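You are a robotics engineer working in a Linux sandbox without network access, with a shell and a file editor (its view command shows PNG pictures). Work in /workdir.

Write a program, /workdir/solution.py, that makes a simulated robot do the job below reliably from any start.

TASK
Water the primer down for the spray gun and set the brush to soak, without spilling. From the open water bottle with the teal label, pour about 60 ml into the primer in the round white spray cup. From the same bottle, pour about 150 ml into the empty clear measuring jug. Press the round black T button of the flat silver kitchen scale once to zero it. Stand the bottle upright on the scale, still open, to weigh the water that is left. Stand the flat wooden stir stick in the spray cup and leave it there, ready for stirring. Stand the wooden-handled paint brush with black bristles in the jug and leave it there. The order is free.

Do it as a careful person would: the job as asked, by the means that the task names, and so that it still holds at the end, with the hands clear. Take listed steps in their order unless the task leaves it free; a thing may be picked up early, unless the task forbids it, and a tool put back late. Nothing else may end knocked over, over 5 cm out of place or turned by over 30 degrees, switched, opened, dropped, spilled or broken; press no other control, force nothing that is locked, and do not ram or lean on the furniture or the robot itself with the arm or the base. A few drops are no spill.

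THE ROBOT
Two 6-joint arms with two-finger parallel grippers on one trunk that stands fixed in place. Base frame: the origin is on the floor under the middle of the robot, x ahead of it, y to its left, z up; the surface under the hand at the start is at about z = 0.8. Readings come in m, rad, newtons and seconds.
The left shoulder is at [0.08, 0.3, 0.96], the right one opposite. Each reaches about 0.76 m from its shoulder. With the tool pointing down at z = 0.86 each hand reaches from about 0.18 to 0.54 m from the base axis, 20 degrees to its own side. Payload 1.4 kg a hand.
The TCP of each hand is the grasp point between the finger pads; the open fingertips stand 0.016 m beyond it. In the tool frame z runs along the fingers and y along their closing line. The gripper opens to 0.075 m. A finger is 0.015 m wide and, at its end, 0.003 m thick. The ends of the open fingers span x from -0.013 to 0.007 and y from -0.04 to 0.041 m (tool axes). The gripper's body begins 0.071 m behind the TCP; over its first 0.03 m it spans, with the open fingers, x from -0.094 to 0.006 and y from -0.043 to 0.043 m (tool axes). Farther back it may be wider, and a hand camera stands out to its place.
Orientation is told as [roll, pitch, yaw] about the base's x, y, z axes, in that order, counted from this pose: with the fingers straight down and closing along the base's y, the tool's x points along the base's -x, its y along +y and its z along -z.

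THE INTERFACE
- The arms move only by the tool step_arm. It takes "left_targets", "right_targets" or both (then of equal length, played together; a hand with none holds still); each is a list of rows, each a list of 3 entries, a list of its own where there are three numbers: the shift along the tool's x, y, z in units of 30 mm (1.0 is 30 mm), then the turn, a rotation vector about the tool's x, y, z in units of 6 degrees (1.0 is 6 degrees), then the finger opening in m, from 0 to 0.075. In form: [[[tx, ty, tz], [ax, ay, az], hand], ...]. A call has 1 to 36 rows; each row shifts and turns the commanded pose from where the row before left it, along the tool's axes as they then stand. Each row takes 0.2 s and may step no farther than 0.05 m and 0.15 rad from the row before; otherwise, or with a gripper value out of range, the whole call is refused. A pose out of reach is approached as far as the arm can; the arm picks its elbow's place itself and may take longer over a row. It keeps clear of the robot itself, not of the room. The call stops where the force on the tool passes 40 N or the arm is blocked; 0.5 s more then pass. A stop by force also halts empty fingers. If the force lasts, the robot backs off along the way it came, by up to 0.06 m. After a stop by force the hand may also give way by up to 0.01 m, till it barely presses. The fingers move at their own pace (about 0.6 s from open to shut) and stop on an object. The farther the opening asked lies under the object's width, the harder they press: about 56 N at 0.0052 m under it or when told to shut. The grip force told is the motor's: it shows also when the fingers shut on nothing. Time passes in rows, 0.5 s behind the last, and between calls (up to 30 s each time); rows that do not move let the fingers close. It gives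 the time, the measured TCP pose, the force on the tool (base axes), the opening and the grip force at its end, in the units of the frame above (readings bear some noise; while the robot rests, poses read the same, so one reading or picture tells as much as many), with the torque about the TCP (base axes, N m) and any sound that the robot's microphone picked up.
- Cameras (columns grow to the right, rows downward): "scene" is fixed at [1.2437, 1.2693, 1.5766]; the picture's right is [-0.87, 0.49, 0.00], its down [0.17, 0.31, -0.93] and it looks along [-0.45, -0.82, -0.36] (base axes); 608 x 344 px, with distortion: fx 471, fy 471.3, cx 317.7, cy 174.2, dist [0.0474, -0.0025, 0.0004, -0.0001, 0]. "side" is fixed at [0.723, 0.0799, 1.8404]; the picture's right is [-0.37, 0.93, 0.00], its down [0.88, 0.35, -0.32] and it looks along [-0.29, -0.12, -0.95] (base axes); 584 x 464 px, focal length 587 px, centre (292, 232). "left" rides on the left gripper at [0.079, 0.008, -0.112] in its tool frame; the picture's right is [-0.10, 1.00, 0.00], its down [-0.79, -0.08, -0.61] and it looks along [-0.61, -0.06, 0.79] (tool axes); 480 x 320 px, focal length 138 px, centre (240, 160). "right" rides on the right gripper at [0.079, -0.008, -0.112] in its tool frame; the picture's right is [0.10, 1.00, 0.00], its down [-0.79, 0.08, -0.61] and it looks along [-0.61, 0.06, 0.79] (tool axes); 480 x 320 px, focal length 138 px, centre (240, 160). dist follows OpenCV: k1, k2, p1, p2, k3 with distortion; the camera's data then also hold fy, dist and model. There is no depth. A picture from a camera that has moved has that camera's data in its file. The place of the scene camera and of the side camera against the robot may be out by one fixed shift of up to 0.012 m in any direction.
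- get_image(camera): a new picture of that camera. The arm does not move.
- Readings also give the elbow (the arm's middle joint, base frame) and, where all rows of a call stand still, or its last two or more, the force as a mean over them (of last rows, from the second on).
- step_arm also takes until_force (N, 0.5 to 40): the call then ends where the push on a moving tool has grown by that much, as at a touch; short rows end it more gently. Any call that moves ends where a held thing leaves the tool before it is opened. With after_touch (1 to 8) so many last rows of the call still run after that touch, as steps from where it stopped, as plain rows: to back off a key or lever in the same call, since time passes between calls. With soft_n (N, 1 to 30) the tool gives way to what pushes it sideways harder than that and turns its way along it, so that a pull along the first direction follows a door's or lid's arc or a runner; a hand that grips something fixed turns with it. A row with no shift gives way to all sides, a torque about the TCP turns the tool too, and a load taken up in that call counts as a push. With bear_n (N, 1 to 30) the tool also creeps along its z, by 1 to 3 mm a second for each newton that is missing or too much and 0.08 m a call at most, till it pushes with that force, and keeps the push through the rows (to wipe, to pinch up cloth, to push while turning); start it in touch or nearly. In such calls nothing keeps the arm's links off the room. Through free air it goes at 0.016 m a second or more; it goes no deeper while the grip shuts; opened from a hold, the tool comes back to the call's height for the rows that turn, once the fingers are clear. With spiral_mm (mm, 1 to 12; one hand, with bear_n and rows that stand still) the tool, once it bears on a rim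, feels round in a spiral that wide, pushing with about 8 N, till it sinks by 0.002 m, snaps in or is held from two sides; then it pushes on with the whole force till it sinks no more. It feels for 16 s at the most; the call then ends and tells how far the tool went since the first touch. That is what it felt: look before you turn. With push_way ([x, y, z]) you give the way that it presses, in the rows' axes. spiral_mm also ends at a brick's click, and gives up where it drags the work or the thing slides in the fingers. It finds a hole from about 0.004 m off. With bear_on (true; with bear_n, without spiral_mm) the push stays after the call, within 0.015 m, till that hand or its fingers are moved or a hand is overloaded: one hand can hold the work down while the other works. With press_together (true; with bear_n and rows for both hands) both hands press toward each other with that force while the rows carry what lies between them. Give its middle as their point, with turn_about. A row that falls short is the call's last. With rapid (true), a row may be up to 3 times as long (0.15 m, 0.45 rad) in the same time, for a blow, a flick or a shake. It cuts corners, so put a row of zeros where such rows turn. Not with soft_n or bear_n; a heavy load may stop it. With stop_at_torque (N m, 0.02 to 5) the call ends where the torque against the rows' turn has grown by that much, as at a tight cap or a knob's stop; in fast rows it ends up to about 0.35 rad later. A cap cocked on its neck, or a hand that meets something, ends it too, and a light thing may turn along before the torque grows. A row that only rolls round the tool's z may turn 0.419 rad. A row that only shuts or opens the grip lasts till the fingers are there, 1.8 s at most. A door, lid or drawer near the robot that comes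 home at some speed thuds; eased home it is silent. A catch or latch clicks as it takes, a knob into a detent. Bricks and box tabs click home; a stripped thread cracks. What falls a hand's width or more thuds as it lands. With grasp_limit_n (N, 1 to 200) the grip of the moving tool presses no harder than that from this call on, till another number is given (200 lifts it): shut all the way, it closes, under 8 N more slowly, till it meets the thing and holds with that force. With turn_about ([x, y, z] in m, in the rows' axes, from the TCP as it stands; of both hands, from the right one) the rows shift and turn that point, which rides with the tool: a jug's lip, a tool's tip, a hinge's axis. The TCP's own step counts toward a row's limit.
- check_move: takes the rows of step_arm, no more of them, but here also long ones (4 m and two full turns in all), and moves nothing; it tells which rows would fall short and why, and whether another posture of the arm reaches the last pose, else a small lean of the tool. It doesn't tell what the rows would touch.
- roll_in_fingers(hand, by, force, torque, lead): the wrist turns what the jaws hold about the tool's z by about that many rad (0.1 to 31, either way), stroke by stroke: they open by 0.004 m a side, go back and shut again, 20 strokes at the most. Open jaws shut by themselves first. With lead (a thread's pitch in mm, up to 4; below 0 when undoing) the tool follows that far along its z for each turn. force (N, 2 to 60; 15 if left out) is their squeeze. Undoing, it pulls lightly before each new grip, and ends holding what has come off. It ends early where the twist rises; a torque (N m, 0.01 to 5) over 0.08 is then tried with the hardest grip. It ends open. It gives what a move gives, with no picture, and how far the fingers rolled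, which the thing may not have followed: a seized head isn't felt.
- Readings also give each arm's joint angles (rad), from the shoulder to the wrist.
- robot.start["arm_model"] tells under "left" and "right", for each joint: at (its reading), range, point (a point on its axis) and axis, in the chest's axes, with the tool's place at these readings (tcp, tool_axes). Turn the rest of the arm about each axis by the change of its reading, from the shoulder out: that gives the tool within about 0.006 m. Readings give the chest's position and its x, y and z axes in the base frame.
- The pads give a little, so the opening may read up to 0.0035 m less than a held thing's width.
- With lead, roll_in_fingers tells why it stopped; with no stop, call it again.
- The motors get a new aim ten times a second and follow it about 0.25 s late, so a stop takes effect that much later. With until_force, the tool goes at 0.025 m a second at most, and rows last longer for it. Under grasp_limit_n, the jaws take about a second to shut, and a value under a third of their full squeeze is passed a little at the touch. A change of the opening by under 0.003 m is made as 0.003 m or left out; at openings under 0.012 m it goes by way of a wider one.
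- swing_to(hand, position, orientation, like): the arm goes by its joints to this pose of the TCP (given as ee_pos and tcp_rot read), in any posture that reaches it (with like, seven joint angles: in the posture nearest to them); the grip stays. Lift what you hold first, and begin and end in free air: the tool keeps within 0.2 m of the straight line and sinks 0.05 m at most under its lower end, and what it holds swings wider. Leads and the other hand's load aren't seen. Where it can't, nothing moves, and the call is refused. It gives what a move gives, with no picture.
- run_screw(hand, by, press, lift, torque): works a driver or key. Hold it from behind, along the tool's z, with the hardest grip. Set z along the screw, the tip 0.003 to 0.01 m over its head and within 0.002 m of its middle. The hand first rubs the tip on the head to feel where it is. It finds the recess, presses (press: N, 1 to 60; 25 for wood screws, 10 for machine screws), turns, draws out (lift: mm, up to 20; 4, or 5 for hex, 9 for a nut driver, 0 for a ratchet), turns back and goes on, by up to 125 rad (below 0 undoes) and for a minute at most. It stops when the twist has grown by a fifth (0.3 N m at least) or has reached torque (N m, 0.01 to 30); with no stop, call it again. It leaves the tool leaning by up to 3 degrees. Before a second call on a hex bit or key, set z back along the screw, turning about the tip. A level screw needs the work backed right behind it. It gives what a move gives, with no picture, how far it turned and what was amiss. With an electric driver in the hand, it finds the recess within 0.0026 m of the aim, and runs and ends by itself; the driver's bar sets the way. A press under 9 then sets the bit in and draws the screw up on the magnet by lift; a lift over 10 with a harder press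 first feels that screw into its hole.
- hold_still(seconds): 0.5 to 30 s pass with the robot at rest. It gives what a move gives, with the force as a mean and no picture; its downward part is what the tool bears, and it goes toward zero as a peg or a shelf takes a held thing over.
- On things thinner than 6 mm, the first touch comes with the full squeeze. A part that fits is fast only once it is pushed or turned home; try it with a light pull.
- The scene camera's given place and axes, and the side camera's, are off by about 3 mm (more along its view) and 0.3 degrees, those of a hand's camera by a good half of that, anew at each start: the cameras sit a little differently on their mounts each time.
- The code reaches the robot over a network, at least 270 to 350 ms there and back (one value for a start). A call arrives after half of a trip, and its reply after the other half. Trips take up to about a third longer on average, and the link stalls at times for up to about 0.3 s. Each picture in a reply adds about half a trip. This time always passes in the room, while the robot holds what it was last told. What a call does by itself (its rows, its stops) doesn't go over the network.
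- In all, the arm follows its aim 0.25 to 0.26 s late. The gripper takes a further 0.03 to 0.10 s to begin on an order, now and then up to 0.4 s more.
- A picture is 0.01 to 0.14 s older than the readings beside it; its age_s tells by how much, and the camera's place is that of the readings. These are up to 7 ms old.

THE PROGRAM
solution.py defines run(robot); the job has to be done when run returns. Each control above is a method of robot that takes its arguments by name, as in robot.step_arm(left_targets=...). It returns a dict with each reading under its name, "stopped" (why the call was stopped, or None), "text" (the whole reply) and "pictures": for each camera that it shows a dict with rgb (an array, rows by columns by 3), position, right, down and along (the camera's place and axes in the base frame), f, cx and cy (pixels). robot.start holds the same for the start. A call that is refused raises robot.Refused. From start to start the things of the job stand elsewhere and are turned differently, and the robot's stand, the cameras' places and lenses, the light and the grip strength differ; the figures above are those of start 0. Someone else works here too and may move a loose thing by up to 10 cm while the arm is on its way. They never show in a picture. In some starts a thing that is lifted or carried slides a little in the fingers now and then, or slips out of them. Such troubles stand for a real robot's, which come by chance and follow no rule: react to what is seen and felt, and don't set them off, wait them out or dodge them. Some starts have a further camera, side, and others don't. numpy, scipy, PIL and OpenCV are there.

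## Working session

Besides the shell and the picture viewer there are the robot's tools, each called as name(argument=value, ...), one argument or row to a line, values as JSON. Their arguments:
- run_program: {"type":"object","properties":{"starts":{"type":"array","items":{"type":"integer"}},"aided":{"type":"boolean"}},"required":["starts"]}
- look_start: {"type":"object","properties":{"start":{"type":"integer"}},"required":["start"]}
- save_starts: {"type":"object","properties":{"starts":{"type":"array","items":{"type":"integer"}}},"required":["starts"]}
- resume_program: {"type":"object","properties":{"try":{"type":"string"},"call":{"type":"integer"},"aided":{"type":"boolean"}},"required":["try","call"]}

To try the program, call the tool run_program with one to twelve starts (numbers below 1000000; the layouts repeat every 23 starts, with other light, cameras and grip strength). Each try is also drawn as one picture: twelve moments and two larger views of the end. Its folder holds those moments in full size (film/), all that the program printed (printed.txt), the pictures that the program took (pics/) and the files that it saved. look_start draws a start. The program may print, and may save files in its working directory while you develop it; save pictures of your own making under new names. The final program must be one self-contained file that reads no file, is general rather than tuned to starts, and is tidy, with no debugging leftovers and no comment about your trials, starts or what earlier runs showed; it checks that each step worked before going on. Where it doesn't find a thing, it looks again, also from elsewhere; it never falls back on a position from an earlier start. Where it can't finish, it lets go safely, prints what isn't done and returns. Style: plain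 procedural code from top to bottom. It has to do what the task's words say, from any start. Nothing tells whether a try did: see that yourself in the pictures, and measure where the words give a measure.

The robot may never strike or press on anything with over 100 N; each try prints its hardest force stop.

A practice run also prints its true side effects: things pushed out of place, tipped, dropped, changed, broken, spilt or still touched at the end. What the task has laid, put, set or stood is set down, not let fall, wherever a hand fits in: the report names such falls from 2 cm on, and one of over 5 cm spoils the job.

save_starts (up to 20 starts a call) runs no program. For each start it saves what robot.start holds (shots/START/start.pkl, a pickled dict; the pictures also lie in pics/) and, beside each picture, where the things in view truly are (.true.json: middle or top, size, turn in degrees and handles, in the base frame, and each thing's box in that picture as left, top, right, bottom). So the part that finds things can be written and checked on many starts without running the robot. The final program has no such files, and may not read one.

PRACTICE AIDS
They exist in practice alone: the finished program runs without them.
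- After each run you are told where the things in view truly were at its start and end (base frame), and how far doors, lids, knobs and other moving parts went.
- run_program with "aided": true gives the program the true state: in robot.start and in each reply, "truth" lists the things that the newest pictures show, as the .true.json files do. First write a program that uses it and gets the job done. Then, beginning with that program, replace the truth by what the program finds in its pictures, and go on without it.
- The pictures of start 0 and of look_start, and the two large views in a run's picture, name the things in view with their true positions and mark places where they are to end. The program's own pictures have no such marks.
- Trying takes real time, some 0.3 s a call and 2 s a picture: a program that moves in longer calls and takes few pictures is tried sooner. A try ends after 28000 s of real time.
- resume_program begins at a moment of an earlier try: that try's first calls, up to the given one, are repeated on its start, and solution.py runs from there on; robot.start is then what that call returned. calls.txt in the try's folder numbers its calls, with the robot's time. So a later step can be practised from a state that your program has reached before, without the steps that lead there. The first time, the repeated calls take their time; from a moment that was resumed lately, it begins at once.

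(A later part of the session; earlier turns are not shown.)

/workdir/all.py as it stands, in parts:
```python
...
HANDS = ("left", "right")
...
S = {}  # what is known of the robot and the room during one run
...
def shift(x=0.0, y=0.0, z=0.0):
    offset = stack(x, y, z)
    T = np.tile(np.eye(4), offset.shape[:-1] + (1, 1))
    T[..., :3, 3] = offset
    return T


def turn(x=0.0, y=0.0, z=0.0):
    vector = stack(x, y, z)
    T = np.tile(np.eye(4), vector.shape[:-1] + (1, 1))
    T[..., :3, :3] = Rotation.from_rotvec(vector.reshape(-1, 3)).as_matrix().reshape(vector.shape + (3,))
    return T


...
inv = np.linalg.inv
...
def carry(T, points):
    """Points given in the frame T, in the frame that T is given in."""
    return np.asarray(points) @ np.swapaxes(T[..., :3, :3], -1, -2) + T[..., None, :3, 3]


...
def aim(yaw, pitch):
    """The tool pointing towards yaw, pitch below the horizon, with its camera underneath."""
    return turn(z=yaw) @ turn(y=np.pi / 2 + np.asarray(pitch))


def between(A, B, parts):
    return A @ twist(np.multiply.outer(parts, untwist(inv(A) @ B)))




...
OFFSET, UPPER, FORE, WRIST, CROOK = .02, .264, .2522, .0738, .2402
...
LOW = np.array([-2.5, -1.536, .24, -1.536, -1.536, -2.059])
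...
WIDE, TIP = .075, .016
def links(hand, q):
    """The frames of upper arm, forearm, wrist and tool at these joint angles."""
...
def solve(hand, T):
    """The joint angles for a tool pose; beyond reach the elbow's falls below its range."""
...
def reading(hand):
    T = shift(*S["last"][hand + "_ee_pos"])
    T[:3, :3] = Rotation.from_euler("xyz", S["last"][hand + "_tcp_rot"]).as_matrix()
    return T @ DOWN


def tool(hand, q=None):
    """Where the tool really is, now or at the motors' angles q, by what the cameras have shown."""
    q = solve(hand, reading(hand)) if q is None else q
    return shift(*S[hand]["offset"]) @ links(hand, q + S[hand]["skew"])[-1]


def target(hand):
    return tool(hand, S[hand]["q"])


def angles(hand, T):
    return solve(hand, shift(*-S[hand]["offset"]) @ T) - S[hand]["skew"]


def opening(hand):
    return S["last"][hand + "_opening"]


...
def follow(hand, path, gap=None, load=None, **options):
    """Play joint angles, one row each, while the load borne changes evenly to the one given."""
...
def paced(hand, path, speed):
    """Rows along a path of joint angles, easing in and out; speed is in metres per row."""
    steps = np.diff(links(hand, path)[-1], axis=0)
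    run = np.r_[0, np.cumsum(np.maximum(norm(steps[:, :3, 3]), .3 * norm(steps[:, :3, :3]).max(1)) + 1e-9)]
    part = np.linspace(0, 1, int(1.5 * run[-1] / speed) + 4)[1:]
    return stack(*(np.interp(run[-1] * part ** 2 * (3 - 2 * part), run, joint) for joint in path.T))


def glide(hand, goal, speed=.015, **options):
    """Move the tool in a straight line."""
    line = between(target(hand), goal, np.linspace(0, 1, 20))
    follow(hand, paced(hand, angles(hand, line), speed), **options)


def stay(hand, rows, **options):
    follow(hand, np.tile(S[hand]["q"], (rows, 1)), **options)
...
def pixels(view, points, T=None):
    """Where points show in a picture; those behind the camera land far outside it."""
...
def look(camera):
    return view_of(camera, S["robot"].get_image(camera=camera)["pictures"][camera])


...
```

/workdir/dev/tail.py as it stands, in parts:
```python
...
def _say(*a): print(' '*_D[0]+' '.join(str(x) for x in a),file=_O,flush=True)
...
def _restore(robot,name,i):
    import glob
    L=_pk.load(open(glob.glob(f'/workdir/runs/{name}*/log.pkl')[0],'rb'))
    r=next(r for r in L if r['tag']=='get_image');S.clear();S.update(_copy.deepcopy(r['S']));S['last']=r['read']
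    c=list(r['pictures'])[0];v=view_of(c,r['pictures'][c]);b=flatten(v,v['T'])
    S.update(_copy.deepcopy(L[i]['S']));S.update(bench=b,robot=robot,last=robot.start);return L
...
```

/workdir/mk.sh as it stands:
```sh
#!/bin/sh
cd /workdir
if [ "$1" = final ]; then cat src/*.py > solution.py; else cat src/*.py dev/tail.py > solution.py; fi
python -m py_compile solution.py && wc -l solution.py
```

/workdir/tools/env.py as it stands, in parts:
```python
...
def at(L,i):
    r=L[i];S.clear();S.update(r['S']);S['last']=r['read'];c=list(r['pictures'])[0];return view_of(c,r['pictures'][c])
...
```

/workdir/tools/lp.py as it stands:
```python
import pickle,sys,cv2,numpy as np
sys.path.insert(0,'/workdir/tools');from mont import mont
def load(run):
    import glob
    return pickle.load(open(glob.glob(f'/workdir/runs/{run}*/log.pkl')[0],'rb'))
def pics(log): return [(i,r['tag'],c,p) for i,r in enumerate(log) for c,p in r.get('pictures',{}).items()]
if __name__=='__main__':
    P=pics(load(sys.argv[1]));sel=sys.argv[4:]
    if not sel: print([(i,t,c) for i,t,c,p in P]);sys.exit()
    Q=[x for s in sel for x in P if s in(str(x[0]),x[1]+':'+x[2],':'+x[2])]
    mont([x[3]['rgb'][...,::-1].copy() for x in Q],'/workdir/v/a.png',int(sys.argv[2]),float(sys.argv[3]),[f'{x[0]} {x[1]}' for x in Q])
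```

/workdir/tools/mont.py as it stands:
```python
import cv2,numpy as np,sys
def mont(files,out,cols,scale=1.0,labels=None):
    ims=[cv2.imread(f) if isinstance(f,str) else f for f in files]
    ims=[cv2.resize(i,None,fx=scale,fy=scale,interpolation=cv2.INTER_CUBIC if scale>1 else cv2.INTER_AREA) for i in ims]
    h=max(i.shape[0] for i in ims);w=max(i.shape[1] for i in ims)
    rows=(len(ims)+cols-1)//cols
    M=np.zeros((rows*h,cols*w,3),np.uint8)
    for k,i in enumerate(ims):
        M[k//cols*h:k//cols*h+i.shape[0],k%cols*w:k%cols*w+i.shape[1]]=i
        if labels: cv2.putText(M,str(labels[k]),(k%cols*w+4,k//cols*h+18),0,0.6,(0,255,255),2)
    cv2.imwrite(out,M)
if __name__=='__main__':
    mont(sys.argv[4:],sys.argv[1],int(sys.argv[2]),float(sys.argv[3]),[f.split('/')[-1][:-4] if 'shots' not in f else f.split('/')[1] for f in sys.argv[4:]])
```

View /tmp/m.png

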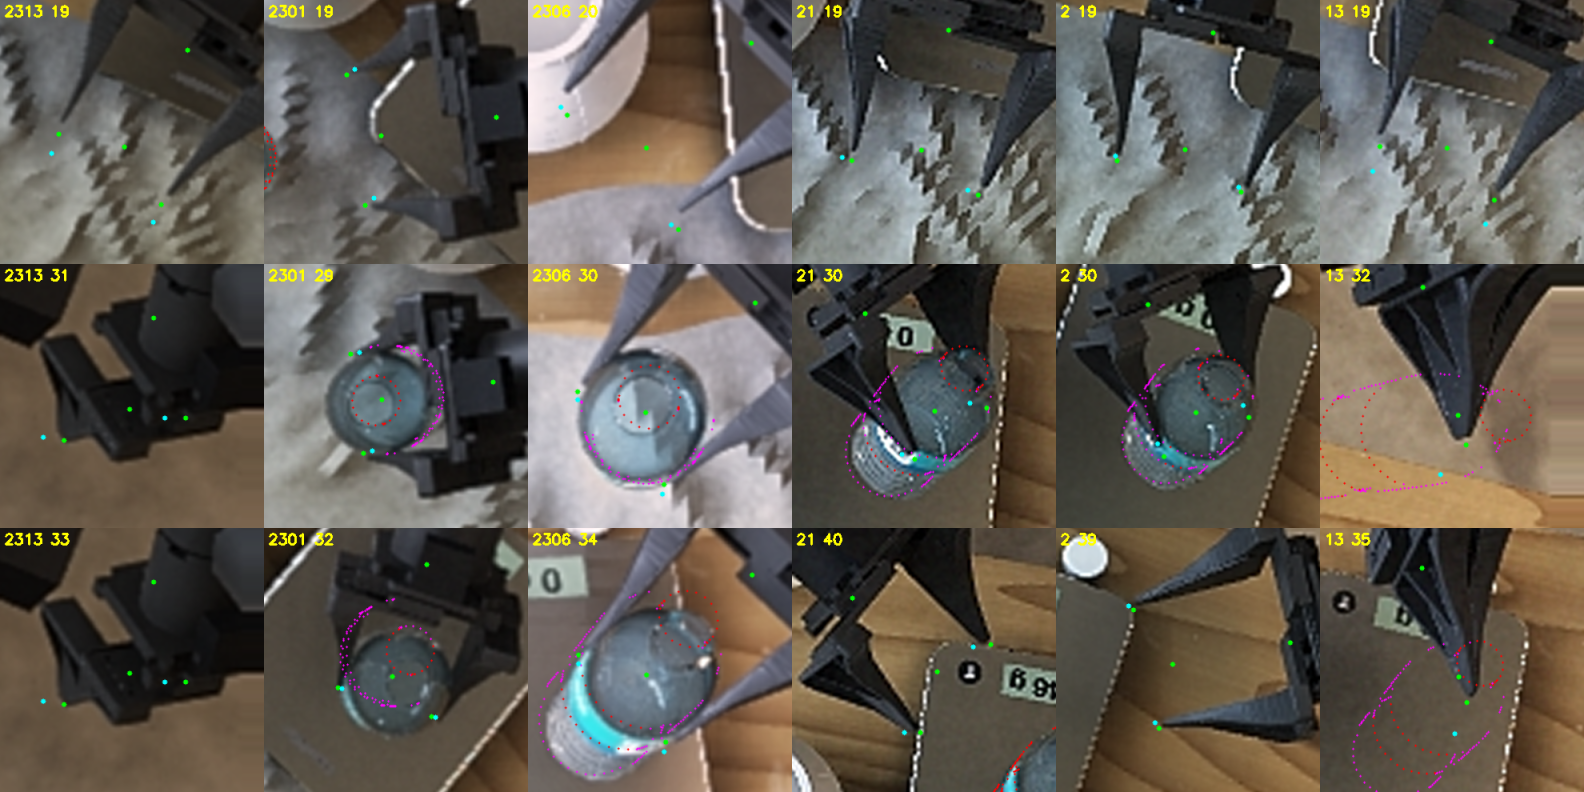

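```bash
cd /workdir/tools && cat > c10.py <<'E'
from env import *
L=load('023_start2313');ims=[]
for i in (12,13):
    v=at(L,i);k=2
    im=cv2.resize(v['rgb'][...,::-1],None,fx=k,fy=k,interpolation=cv2.INTER_CUBIC);im=np.uint8(255*(im/255.)**.6)
    for h in HANDS:
        q=solve(h,reading(h));F=links(h,q)
        P=np.array([f[:3,3] for f in F[:3]]+[(F[2]@shift(z=WRIST))[:3,3],F[3][:3,3]])
        uv=(pixels(v,P)+.5)*k
        cv2.polylines(im,[np.int32(uv)],False,(0,255,255),1)
        for x,y in uv: cv2.circle(im,(int(x),int(y)),4,(0,0,255),-1)
    ims.append(im)
H=sum(i.shape[0] for i in ims);m=np.zeros((H,1216,3),np.uint8);m[:ims[0].shape[0],:ims[0].shape[1]]=ims[0];m[ims[0].shape[0]:,:ims[1].shape[1]]=ims[1]
cv2.imwrite('/tmp/m.png',m)
E
python c10.py
```

```text
(no output)
```

View /tmp/m.png

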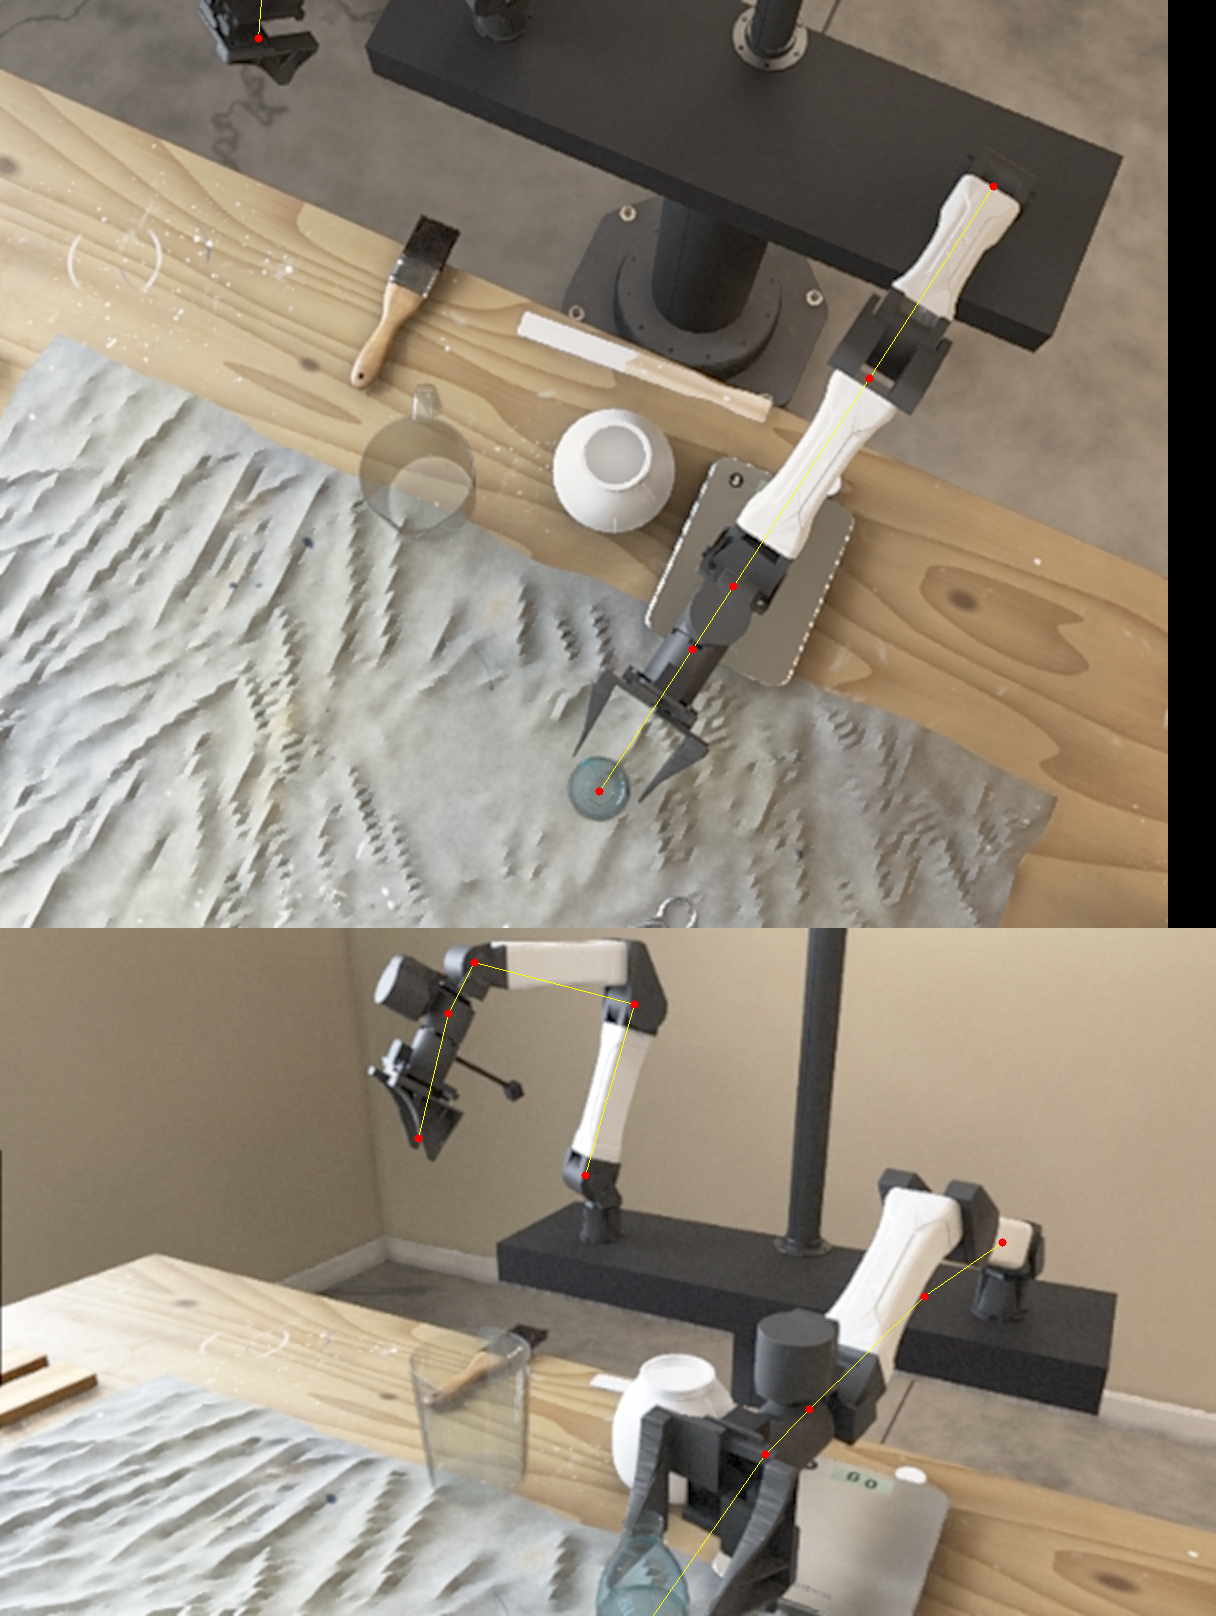

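```bash
cd /workdir && cat > dev/resume.py <<'E'
def _run(robot):
    L=_restore(robot,'022_start2313',23)
    S['left']=_copy.deepcopy(L[24]['S']['left'])
    for k in range(4):
        rows=[[[0,0,.002/.03],[0,0,0],.075]]*5
        c=robot.check_move(left_targets=rows);_say(c['text'][:600])
        S['last']=robot.step_arm(left_targets=rows+[[[0,0,0],[0,0,0],.075]]*3)
        _say(S['last']['left_joint angles'],S['last']['left_ee_pos'],S['last']['left_tcp_rot'],S['last']['left_elbow'],S['last']['left_contact_force'])
        look('side');look('scene')
E
./mk.sh
```

```text
1522 solution.py
```

resume_program(
  try="022_start2313",
  call=24,
  aided=true,
)

```text
start 2313: the program ran to its end; ended at 75 s after 18 calls; force stops 0; side effects: none; picture: runs/024_start2313/film.png
truly, at the start (base frame, m): kitchen scale tare button middle [0.454, 0.175, 0.819], slid to -0.0 (shut 0.0, open 0.002); water bottle middle [0.822, 0.172, 0.9], turned -114.0 degrees; spray cup middle [0.506, 0.047, 0.859], turned -87.0 degrees; measuring jug middle [0.599, -0.135, 0.873], turned -158.0 degrees; kitchen scale pan top [0.558, 0.23, 0.818], turned -90.0 degrees; stir stick middle [0.371, 0.025, 0.802], turned -86.0 degrees; paint brush middle [0.419, -0.265, 0.808], turned -180.0 degrees; water bottle cap middle [0.41, 0.27, 0.805], turned -90.0 degrees; kitchen scale middle [0.54, 0.23, 0.809], turned -90.0 degrees
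truly, at the end (base frame, m): kitchen scale tare button middle [0.454, 0.175, 0.819], slid to -0.0 (shut 0.0, open 0.002); water bottle middle [0.822, 0.172, 0.9], turned -114.0 degrees; spray cup middle [0.506, 0.047, 0.859], turned -87.0 degrees; measuring jug middle [0.599, -0.135, 0.873], turned -158.0 degrees; kitchen scale pan top [0.558, 0.23, 0.818], turned -90.0 degrees; stir stick middle [0.371, 0.025, 0.802], turned -86.0 degrees; paint brush middle [0.419, -0.265, 0.808], turned -180.0 degrees; paint can key middle [0.934, 0.271, 0.803], turned -51.0 degrees; dust sheet middle [1.025, 0.0, 0.8], its own corners [[0.625, 0.62, 0.8], [0.625, -0.62, 0.8], [1.425, -0.62, 0.8], [1.425, 0.62, 0.8]], 100% lying open; kitchen scale middle [0.54, 0.23, 0.809], turned -90.0 degrees; primer can middle [1.203, 0.077, 0.894], turned -90.0 degrees; water bottle cap middle [0.41, 0.27, 0.805], turned -90.0 degrees
truly, parts that move: kitchen scale tare button slides from 0 (shut) to 2 (open) mm: -0 at the start, -0 to -0 on the way, -0 at the end
```

```bash
cd /workdir/tools && cat ../runs/024_start2313/out.txt | cut -c1-420; cat > c7.py <<'E'
from env import *
L=load(sys.argv[1]);a=[];b=[]
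for i,r in enumerate(L):
    if r['tag']=='get_image' and i<len(L)-2:
        v=at(L,i);c=r['kw']['camera'];B=S['things']['bottle']
        if c=='side':
            k=4;im=cv2.resize(v['rgb'][...,::-1],None,fx=k,fy=k,interpolation=cv2.INTER_CUBIC)
            T=tool('left');g=opening('left')/2;P=carry(T,[(0,g,TIP),(0,-g,TIP)])
            for x,y in pixels(v,P): cv2.circle(im,(int((x+.5)*k),int((y+.5)*k)),3,(0,255,0),-1)
            cc=pixels(v,carry(B,[(-.02,0,.12)]))[0]*k
            a.append(cv2.getRectSubPix(im,(300,300),(float(cc[0]),float(cc[1]))))
        elif c=='scene': b.append(cv2.resize(v['rgb'][94:344,290:540,::-1],(300,300),interpolation=cv2.INTER_CUBIC))
        else: b.append(cv2.resize(v['rgb'][:,80:400,::-1],(300,300),interpolation=cv2.INTER_CUBIC))
n=len(b)//len(a)
cv2.imwrite('/tmp/m.png',np.vstack([np.hstack(a)]+[np.hstack(b[j::n]) for j in range(n)]))
E
python c7.py 024_start2313
```

```text
! 1 ['left hand would fall short: row 5 (row 5: the arm is stretched; short by 0.003 m and 0.0 rad; no clear posture reaches the last pose from here)']
left hand would fall short: row 5 (row 5: the arm is stretched; short by 0.003 m and 0.0 rad; no clear posture reaches the last pose from here)
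! 2 ['left hand out of reach, approached as far as the arm can: row 4 (row 4: the arm is stretched; short by 0.004 m and 0.0 rad)']
[0.164, 1.527, 0.0, 0.274, -0.188, 1.573, -0.031] [0.8241, 0.1749, 0.9201] [0.651, -1.518, -0.814] [0.34, 0.2542, 0.9719] [-1.8, 0.3, 1.8]
! 5 ['left hand would fall short: row 2, 4 (row 2: the arm is stretched; short by 0.004 m and 0.0 rad; no clear posture reaches the last pose from here)']
left hand would fall short: row 2, 4 (row 2: the arm is stretched; short by 0.004 m and 0.0 rad; no clear posture reaches the last pose from here)
! 6 ['left hand out of reach, approached as far as the arm can: row 2 (row 2: the arm is stretched; short by 0.004 m and 0.0 rad)']
[0.164, 1.55, 0.0, 0.258, -0.159, 1.574, -0.031] [0.8222, 0.1751, 0.9034] [0.387, -1.485, -0.55] [0.34, 0.253, 0.9651] [1.5, 0.8, 0.8]
! 9 ['left hand would fall short: row 2, 4 (row 2: the arm is stretched; short by 0.004 m and 0.0 rad; no clear posture reaches the last pose from here)']
left hand would fall short: row 2, 4 (row 2: the arm is stretched; short by 0.004 m and 0.0 rad; no clear posture reaches the last pose from here)
! 10 ['left hand out of reach, approached as far as the arm can: row 2 (row 2: the arm is stretched; short by 0.004 m and 0.0 rad)']
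[0.166, 1.55, 0.0, 0.267, -0.159, 1.574, -0.031] [0.8216, 0.1751, 0.8991] [0.351, -1.478, -0.513] [0.34, 0.253, 0.9651] [1.7, 0.4, 0.1]
! 13 ['left hand would fall short: row 2, 4 (row 2: the arm is stretched; short by 0.004 m and 0.0 rad; no clear posture reaches the last pose from here)']
left hand would fall short: row 2, 4 (row 2: the arm is stretched; short by 0.004 m and 0.0 rad; no clear posture reaches the last pose from here)
! 14 ['left hand out of reach, approached as far as the arm can: row 2 (row 2: the arm is stretched; short by 0.005 m and 0.0 rad)']
[0.164, 1.52, 0.0, 0.291, -0.192, 1.573, -0.031] [0.8235, 0.1751, 0.9171] [0.571, -1.511, -0.733] [0.3399, 0.254, 0.973] [-4.0, 1.4, 3.4]
END {'jug': 0, 'cup': 0} None t 72.8 real 25 calls 19
```

View /tmp/m.png

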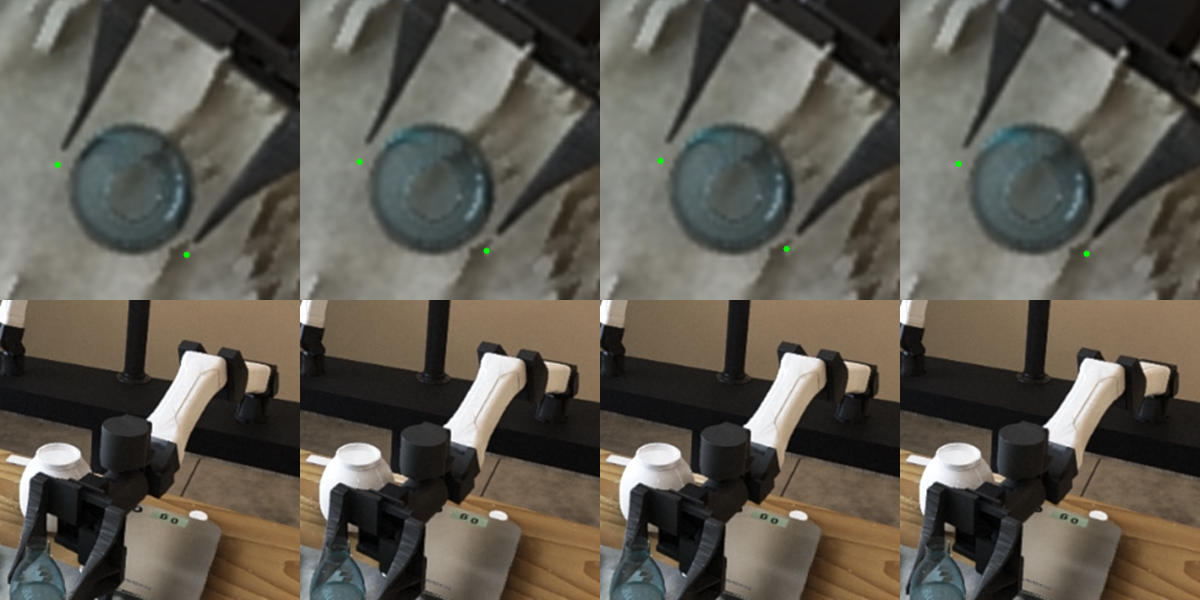

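```bash
cd /workdir && cat > dev/resume.py <<'E'
def _run(robot):
    L=_restore(robot,'022_start2313',23)
    S['left']=_copy.deepcopy(L[23]['S']['left']);S['things']=_copy.deepcopy(L[24]['S']['things']);S['left']['offset']=L[24]['S']['left']['offset'].copy()
    arm=S['left'];hand='left'
    def snap():
        _say(S['last']['left_joint angles'],S['last']['left_ee_pos'],S['last']['left_contact_force'],tool(hand)[:3,3],S['last']['truth'] and [(t['centre'],t['tilt']) for t in S['last']['truth'] if t['name']=='water bottle'])
        look('side');look('scene');look('left')
    x,y,z=S['things']['bottle'][:3,3]
    def grasp(short): return shift(x,y,z+.135)@aim(-.164,-.06)@shift(z=-short)
    glide(hand,grasp(.05))
    short=next(s for s in np.arange(-.01,.04,.0002) if angles(hand,grasp(s))[2]>.25);_say('short',short)
    glide(hand,grasp(short),.008);stay(hand,3);snap()
    S['last']=robot.step_arm(left_targets=[[[0,0,.0025/.03],[0,0,0],.075]]+[[[0,0,0],[0,0,0],.075]]*8);snap()
    S['last']=robot.step_arm(left_targets=[[[0,0,0],[0,0,0],0]]*4,grasp_limit_n=12);_say(opening(hand));snap()
    arm['command']=arm['command']@shift(z=.0025);arm['gap']=0
    S['things']['bottle']=shift(x,y,z)@turn(z=-.164);arm.update(holds='bottle',grip=inv(tool(hand))@S['things']['bottle'])
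    T=target(hand)
    follow(hand,paced(hand,angles(hand,between(T,shift(z=.01)@T@shift(z=-.02),np.linspace(0,1,20))),.004),load=3.4);snap()
    glide(hand,shift(z=.01)@T@shift(z=-.06),.006);snap()
E
./mk.sh
```

```text
1522 solution.py
```

resume_program(
  try="022_start2313",
  call=23,
  aided=true,
)

```text
start 2313: the program ran to its end; ended at 65 s after 2 calls; force stops 0; side effects: dust sheet is still touched; picture: runs/025_start2313/film.png
truly, at the start (base frame, m): kitchen scale tare button middle [0.454, 0.175, 0.819], slid to -0.0 (shut 0.0, open 0.002); water bottle middle [0.822, 0.172, 0.9], turned -114.0 degrees; spray cup middle [0.506, 0.047, 0.859], turned -87.0 degrees; measuring jug middle [0.599, -0.135, 0.873], turned -158.0 degrees; kitchen scale pan top [0.558, 0.23, 0.818], turned -90.0 degrees; stir stick middle [0.371, 0.025, 0.802], turned -86.0 degrees; paint brush middle [0.419, -0.265, 0.808], turned -180.0 degrees; water bottle cap middle [0.41, 0.27, 0.805], turned -90.0 degrees; kitchen scale middle [0.54, 0.23, 0.809], turned -90.0 degrees
truly, at the end (base frame, m): kitchen scale tare button middle [0.454, 0.175, 0.819], slid to -0.0 (shut 0.0, open 0.002); water bottle middle [0.822, 0.172, 0.9], turned -114.0 degrees; spray cup middle [0.506, 0.047, 0.859], turned -87.0 degrees; measuring jug middle [0.599, -0.135, 0.873], turned -158.0 degrees; kitchen scale pan top [0.558, 0.23, 0.818], turned -90.0 degrees; stir stick middle [0.371, 0.025, 0.802], turned -86.0 degrees; paint brush middle [0.419, -0.265, 0.808], turned -180.0 degrees; paint can key middle [0.934, 0.271, 0.803], turned -51.0 degrees; dust sheet middle [1.025, 0.0, 0.8], its own corners [[0.625, 0.62, 0.8], [0.625, -0.62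, 0.8], [1.425, -0.62, 0.8], [1.425, 0.62, 0.8]], 100% lying open; kitchen scale middle [0.54, 0.23, 0.809], turned -90.0 degrees; primer can middle [1.203, 0.077, 0.894], turned -90.0 degrees
truly, parts that move: kitchen scale tare button slides from 0 (shut) to 2 (open) mm: -0 at the start, -0 to 2 on the way, -0 at the end
ne 1461, in g
    try: r=f(*a,**k)
           ~^^^^^^^^
  File "solution.py", line 214, in follow
    raise Trouble("the arm was stopped: " + S["last"]["stopped"])
<run_path>.Trouble: the arm was stopped: stopped in row 11 (left hand): the arm was blocked; the commanded pose is now the measured one
```

```bash
cd /workdir/tools && cat ../runs/025_start2313/out.txt | cut -c1-250 | head -8; python - <<'E'
from env import *
L=load('025_start2313')
for r in L[1:]:
    print(r['text'][:700].replace('\n',' | '));print(r['S']['left']['q'],solve('left',r['S']['left']['command']))
E
ls ../runs/025_start2313/film
```

```text
  l #1 n=5 at [0.77  0.183 0.932] err [0 1 2] [ 0.2 -0.3 -0.1] op 0.075 0.1 F [-8.0, 1.6, 3.8]
short 0.0028000000000000334
! 2 ['stops so far: 1', 'stopped in row 11 (left hand): the arm was blocked; the commanded pose is now the measured one']
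Traceback (most recent call last):
  File "solution.py", line 1511, in run
    try: _run(_Robot(robot));fixed_views()
         ~~~~^^^^^^^^^^^^^^^
  File "<string>", line 12, in _run
t: 61.1 | left_ee_pos: [0.7802, 0.1829, 0.9126] | left_tcp_rot: [1.765, -1.534, -1.925] | left_contact_force: [-8.0, 1.6, 3.8] | left_torque: [0.03, 0.12, -0.02] | left_opening: 0.075 | left_gripper_force: 0.1 | left_joint angles: [0.164, 1.162, 0.0, 1.101, -0.698, 1.574, -0.035] | left_elbow: [0.3191, 0.2571, 1.065] | right_ee_pos: [0.2896, -0.4485, 1.05] | right_tcp_rot: [-0.003, -0.579, -0.592] | right_contact_force: [-0.3, -0.4, 0.9] | right_torque: [-0.01, 0.04, -0.01] | right_opening: 0.075 | right_gripper_force: 0.1 | right_joint angles: [-0.567, -0.328, 0.0, 1.878, 1.012, 1.587, 0.021] | right_elbow: [0.0051, -0.2649, 1.2099] | left joints allow a turn about the tool's z of: [1.92, -2.094] | chest position: [0.0, -0.0,
[-0.166  1.166  1.102 -0.7    0.008  0.032] [-0.165  1.179  1.092 -0.712  0.008  0.037]
t: 64.7 | left_ee_pos: [0.8206, 0.1754, 0.8658] | left_tcp_rot: [0.373, -1.471, -0.536] | left_contact_force: [2.0, -0.1, -2.1] | left_torque: [0.0, 0.09, -0.06] | left_opening: 0.075 | left_gripper_force: 0.0 | left_joint angles: [0.166, 1.609, 0.0, 0.272, -0.218, 1.576, -0.037] | left_elbow: [0.3401, 0.253, 0.9499] | right_ee_pos: [0.2894, -0.4488, 1.0499] | right_tcp_rot: [-0.003, -0.579, -0.593] | right_contact_force: [0.4, 0.2, -0.4] | right_torque: [-0.02, 0.02, 0.02] | right_opening: 0.075 | right_gripper_force: 0.0 | right_joint angles: [-0.569, -0.328, 0.0, 1.878, 1.012, 1.588, 0.021] | right_elbow: [0.0051, -0.2649, 1.2099] | left joints allow a turn about the tool's z of: [0.873, -0.873] | chest position: [0.0, -0.0
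[-0.165  1.562  0.277 -0.271  0.008  0.032] [-0.165  1.575  0.267 -0.259  0.007  0.037]
00_0s.png
01_9s.png
02_18s.png
03_18s.png
04_34s.png
05_40s.png
06_46s.png
07_53s.png
08_59s.png
09_59s.png
10_65s.png
11_65s.png
```

View /workdir/runs/025_start2313/film.png

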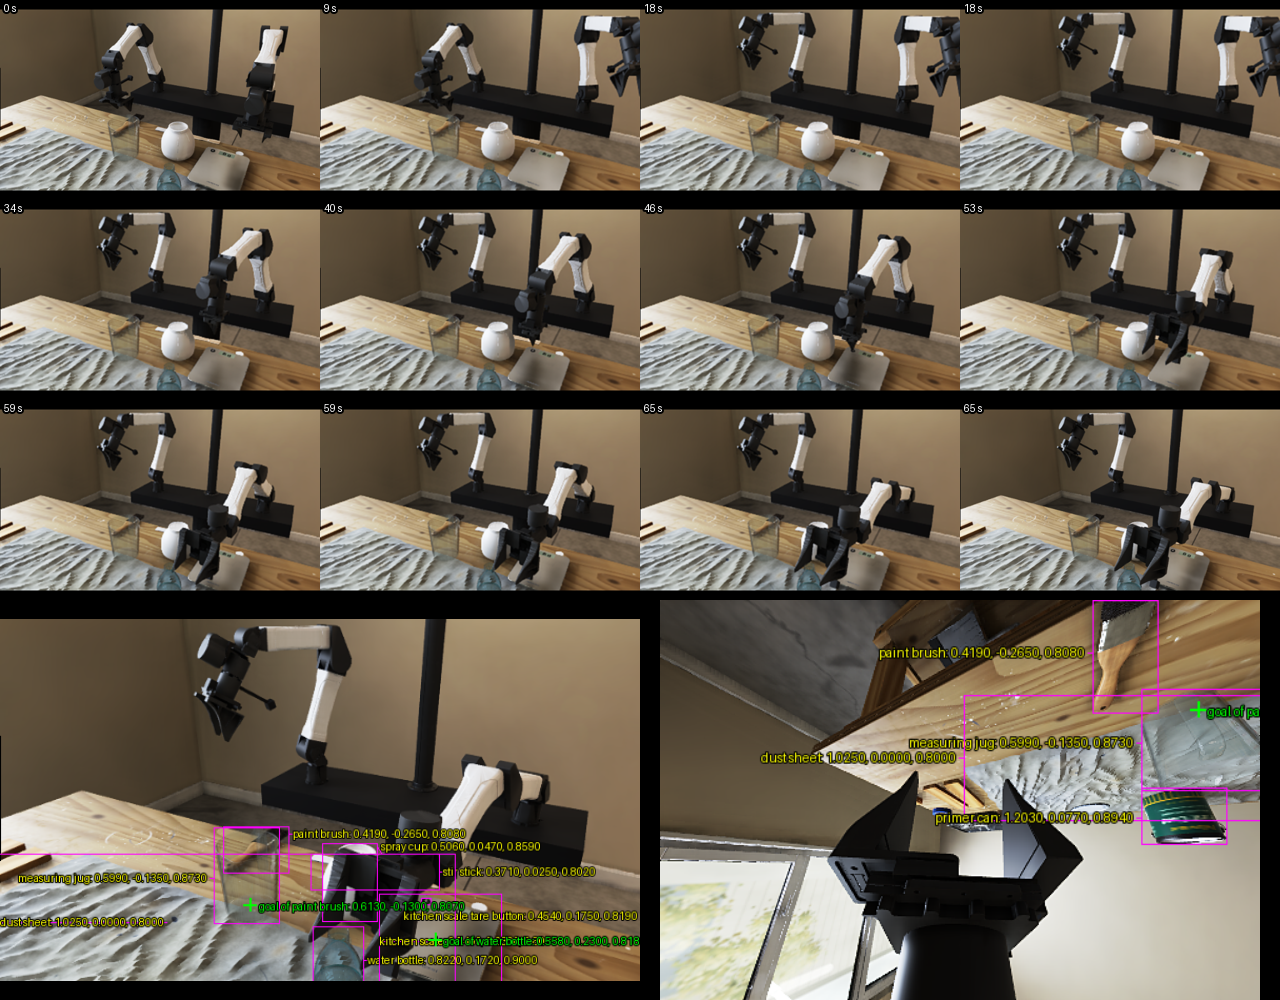

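```bash
cd /workdir && cat > dev/resume.py <<'E'
def _run(robot):
    L=_restore(robot,'022_start2313',23)
    S['left']=_copy.deepcopy(L[23]['S']['left']);S['things']=_copy.deepcopy(L[24]['S']['things']);S['left']['offset']=L[24]['S']['left']['offset'].copy()
    arm=S['left'];hand='left'
    def snap():
        _say('SNAP',S['last']['left_joint angles'],S['last']['left_ee_pos'],S['last']['left_contact_force'],'cmd',arm['command'][:3,3],solve(hand,arm['command']),[(t['centre'],t['tilt']) for t in S['last']['truth'] if t['name']=='water bottle'])
        look('side');look('scene')
    def raw(d,n=6):
        S['last']=robot.step_arm(left_targets=[[[0,0,d/3/.03],[0,0,0],.075]]*3+[[[0,0,0],[0,0,0],.075]]*n);arm['command']=arm['command']@shift(z=d)
    x,y,z=S['things']['bottle'][:3,3]
    def grasp(short): return shift(x,y,z+.15)@aim(-.164,-.06)@shift(z=-short)
    glide(hand,grasp(.035))
    q=arm['q'];d=q[2]-LOW[2]
    follow(hand,np.linspace(q,q+(0,d/2,-d,d/2,0,0),30)[1:]);stay(hand,3);snap()
    raw(.001);snap()
    raw(.0012);snap()
    raw(.002);snap()
    raw(.004);snap()
E
./mk.sh
```

```text
1522 solution.py
```

resume_program(
  try="022_start2313",
  call=23,
  aided=true,
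)

```text
start 2313: the program ran to its end; ended at 86 s after 19 calls; force stops 0; side effects: none; picture: runs/026_start2313/film.png
truly, at the start (base frame, m): kitchen scale tare button middle [0.454, 0.175, 0.819], slid to -0.0 (shut 0.0, open 0.002); water bottle middle [0.822, 0.172, 0.9], turned -114.0 degrees; spray cup middle [0.506, 0.047, 0.859], turned -87.0 degrees; measuring jug middle [0.599, -0.135, 0.873], turned -158.0 degrees; kitchen scale pan top [0.558, 0.23, 0.818], turned -90.0 degrees; stir stick middle [0.371, 0.025, 0.802], turned -86.0 degrees; paint brush middle [0.419, -0.265, 0.808], turned -180.0 degrees; water bottle cap middle [0.41, 0.27, 0.805], turned -90.0 degrees; kitchen scale middle [0.54, 0.23, 0.809], turned -90.0 degrees
truly, at the end (base frame, m): kitchen scale tare button middle [0.454, 0.175, 0.819], slid to -0.0 (shut 0.0, open 0.002); water bottle middle [0.822, 0.172, 0.9], turned -114.0 degrees; spray cup middle [0.506, 0.047, 0.859], turned -87.0 degrees; measuring jug middle [0.599, -0.135, 0.873], turned -158.0 degrees; kitchen scale pan top [0.558, 0.23, 0.818], turned -90.0 degrees; stir stick middle [0.371, 0.025, 0.802], turned -86.0 degrees; paint brush middle [0.419, -0.265, 0.808], turned -180.0 degrees; paint can key middle [0.934, 0.271, 0.803], turned -51.0 degrees; dust sheet middle [1.025, 0.0, 0.8], its own corners [[0.625, 0.62, 0.8], [0.625, -0.62, 0.8], [1.425, -0.62, 0.8], [1.425, 0.62, 0.8]], 100% lying open; kitchen scale middle [0.54, 0.23, 0.809], turned -90.0 degrees; primer can middle [1.203, 0.077, 0.894], turned -90.0 degrees; water bottle cap middle [0.41, 0.27, 0.805], turned -90.0 degrees
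truly, parts that move: kitchen scale tare button slides from 0 (shut) to 2 (open) mm: -0 at the start, -0 to -0 on the way, -0 at the end
```

```bash
cd /workdir/tools && cat ../runs/026_start2313/out.txt | cut -c1-260; python c7.py 026_start2313
```

```text
  l #1 n=7 at [0.785 0.181 0.948] err [ 0  0 -1] [ 0.4  0.5 -0.2] op 0.075 0.1 F [-14.4, 2.4, 1.9]
  l #2 n=29 at [0.816 0.175 0.944] err [ -1   0 -10] [ 0.5  1.3 -0.1] op 0.075 0.0 F [-1.0, 1.2, 2.5]
  l #3 n=3 at [0.816 0.175 0.944] err [-1  0 -4] [ 0.5  0.6 -0.3] op 0.075 0.0 F [-3.2, 1.1, 1.7]
SNAP [0.164, 1.534, 0.0, 0.297, -0.253, 1.574, -0.037] [0.8259, 0.1749, 0.9184] [-3.2, 1.1, 1.7] cmd [0.826 0.175 0.908] [-0.165  1.575  0.243 -0.222  0.007  0.037] [([0.822, 0.172, 0.9], 0)]
SNAP [0.164, 1.532, 0.0, 0.29, -0.248, 1.573, -0.037] [0.826, 0.1754, 0.9233] [-3.6, 0.1, 1.9] cmd [0.827 0.175 0.908] [-0.165  1.576  0.232 -0.221  0.007  0.037] [([0.822, 0.172, 0.9], 0)]
SNAP [0.164, 1.581, 0.0, 0.269, -0.22, 1.573, -0.037] [0.8233, 0.1758, 0.8894] [2.3, -1.6, -2.2] cmd [0.828 0.175 0.908] [-0.165  1.576  0.223 -0.221  0.007  0.037] [([0.822, 0.172, 0.9], 0)]
SNAP [0.164, 1.529, 0.0, 0.288, -0.246, 1.573, -0.037] [0.8261, 0.1752, 0.9261] [-3.1, 0.9, 2.6] cmd [0.83  0.174 0.908] [-0.165  1.576  0.208 -0.221  0.007  0.037] [([0.822, 0.172, 0.9], 0)]
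! 15 ['left hand out of reach, approached as far as the arm can: row 3 (row 3: the arm is stretched; short by 0.003 m and 0.0 rad)']
SNAP [0.162, 1.52, 0.0, 0.288, -0.258, 1.573, -0.037] [0.827, 0.1757, 0.9348] [-3.7, 0.0, 2.9] cmd [0.834 0.174 0.908] [-0.165  1.577  0.176 -0.221  0.007  0.037] [([0.822, 0.172, 0.9], 0)]
END {'jug': 0, 'cup': 0} None t 83.8 real 37 calls 20
```

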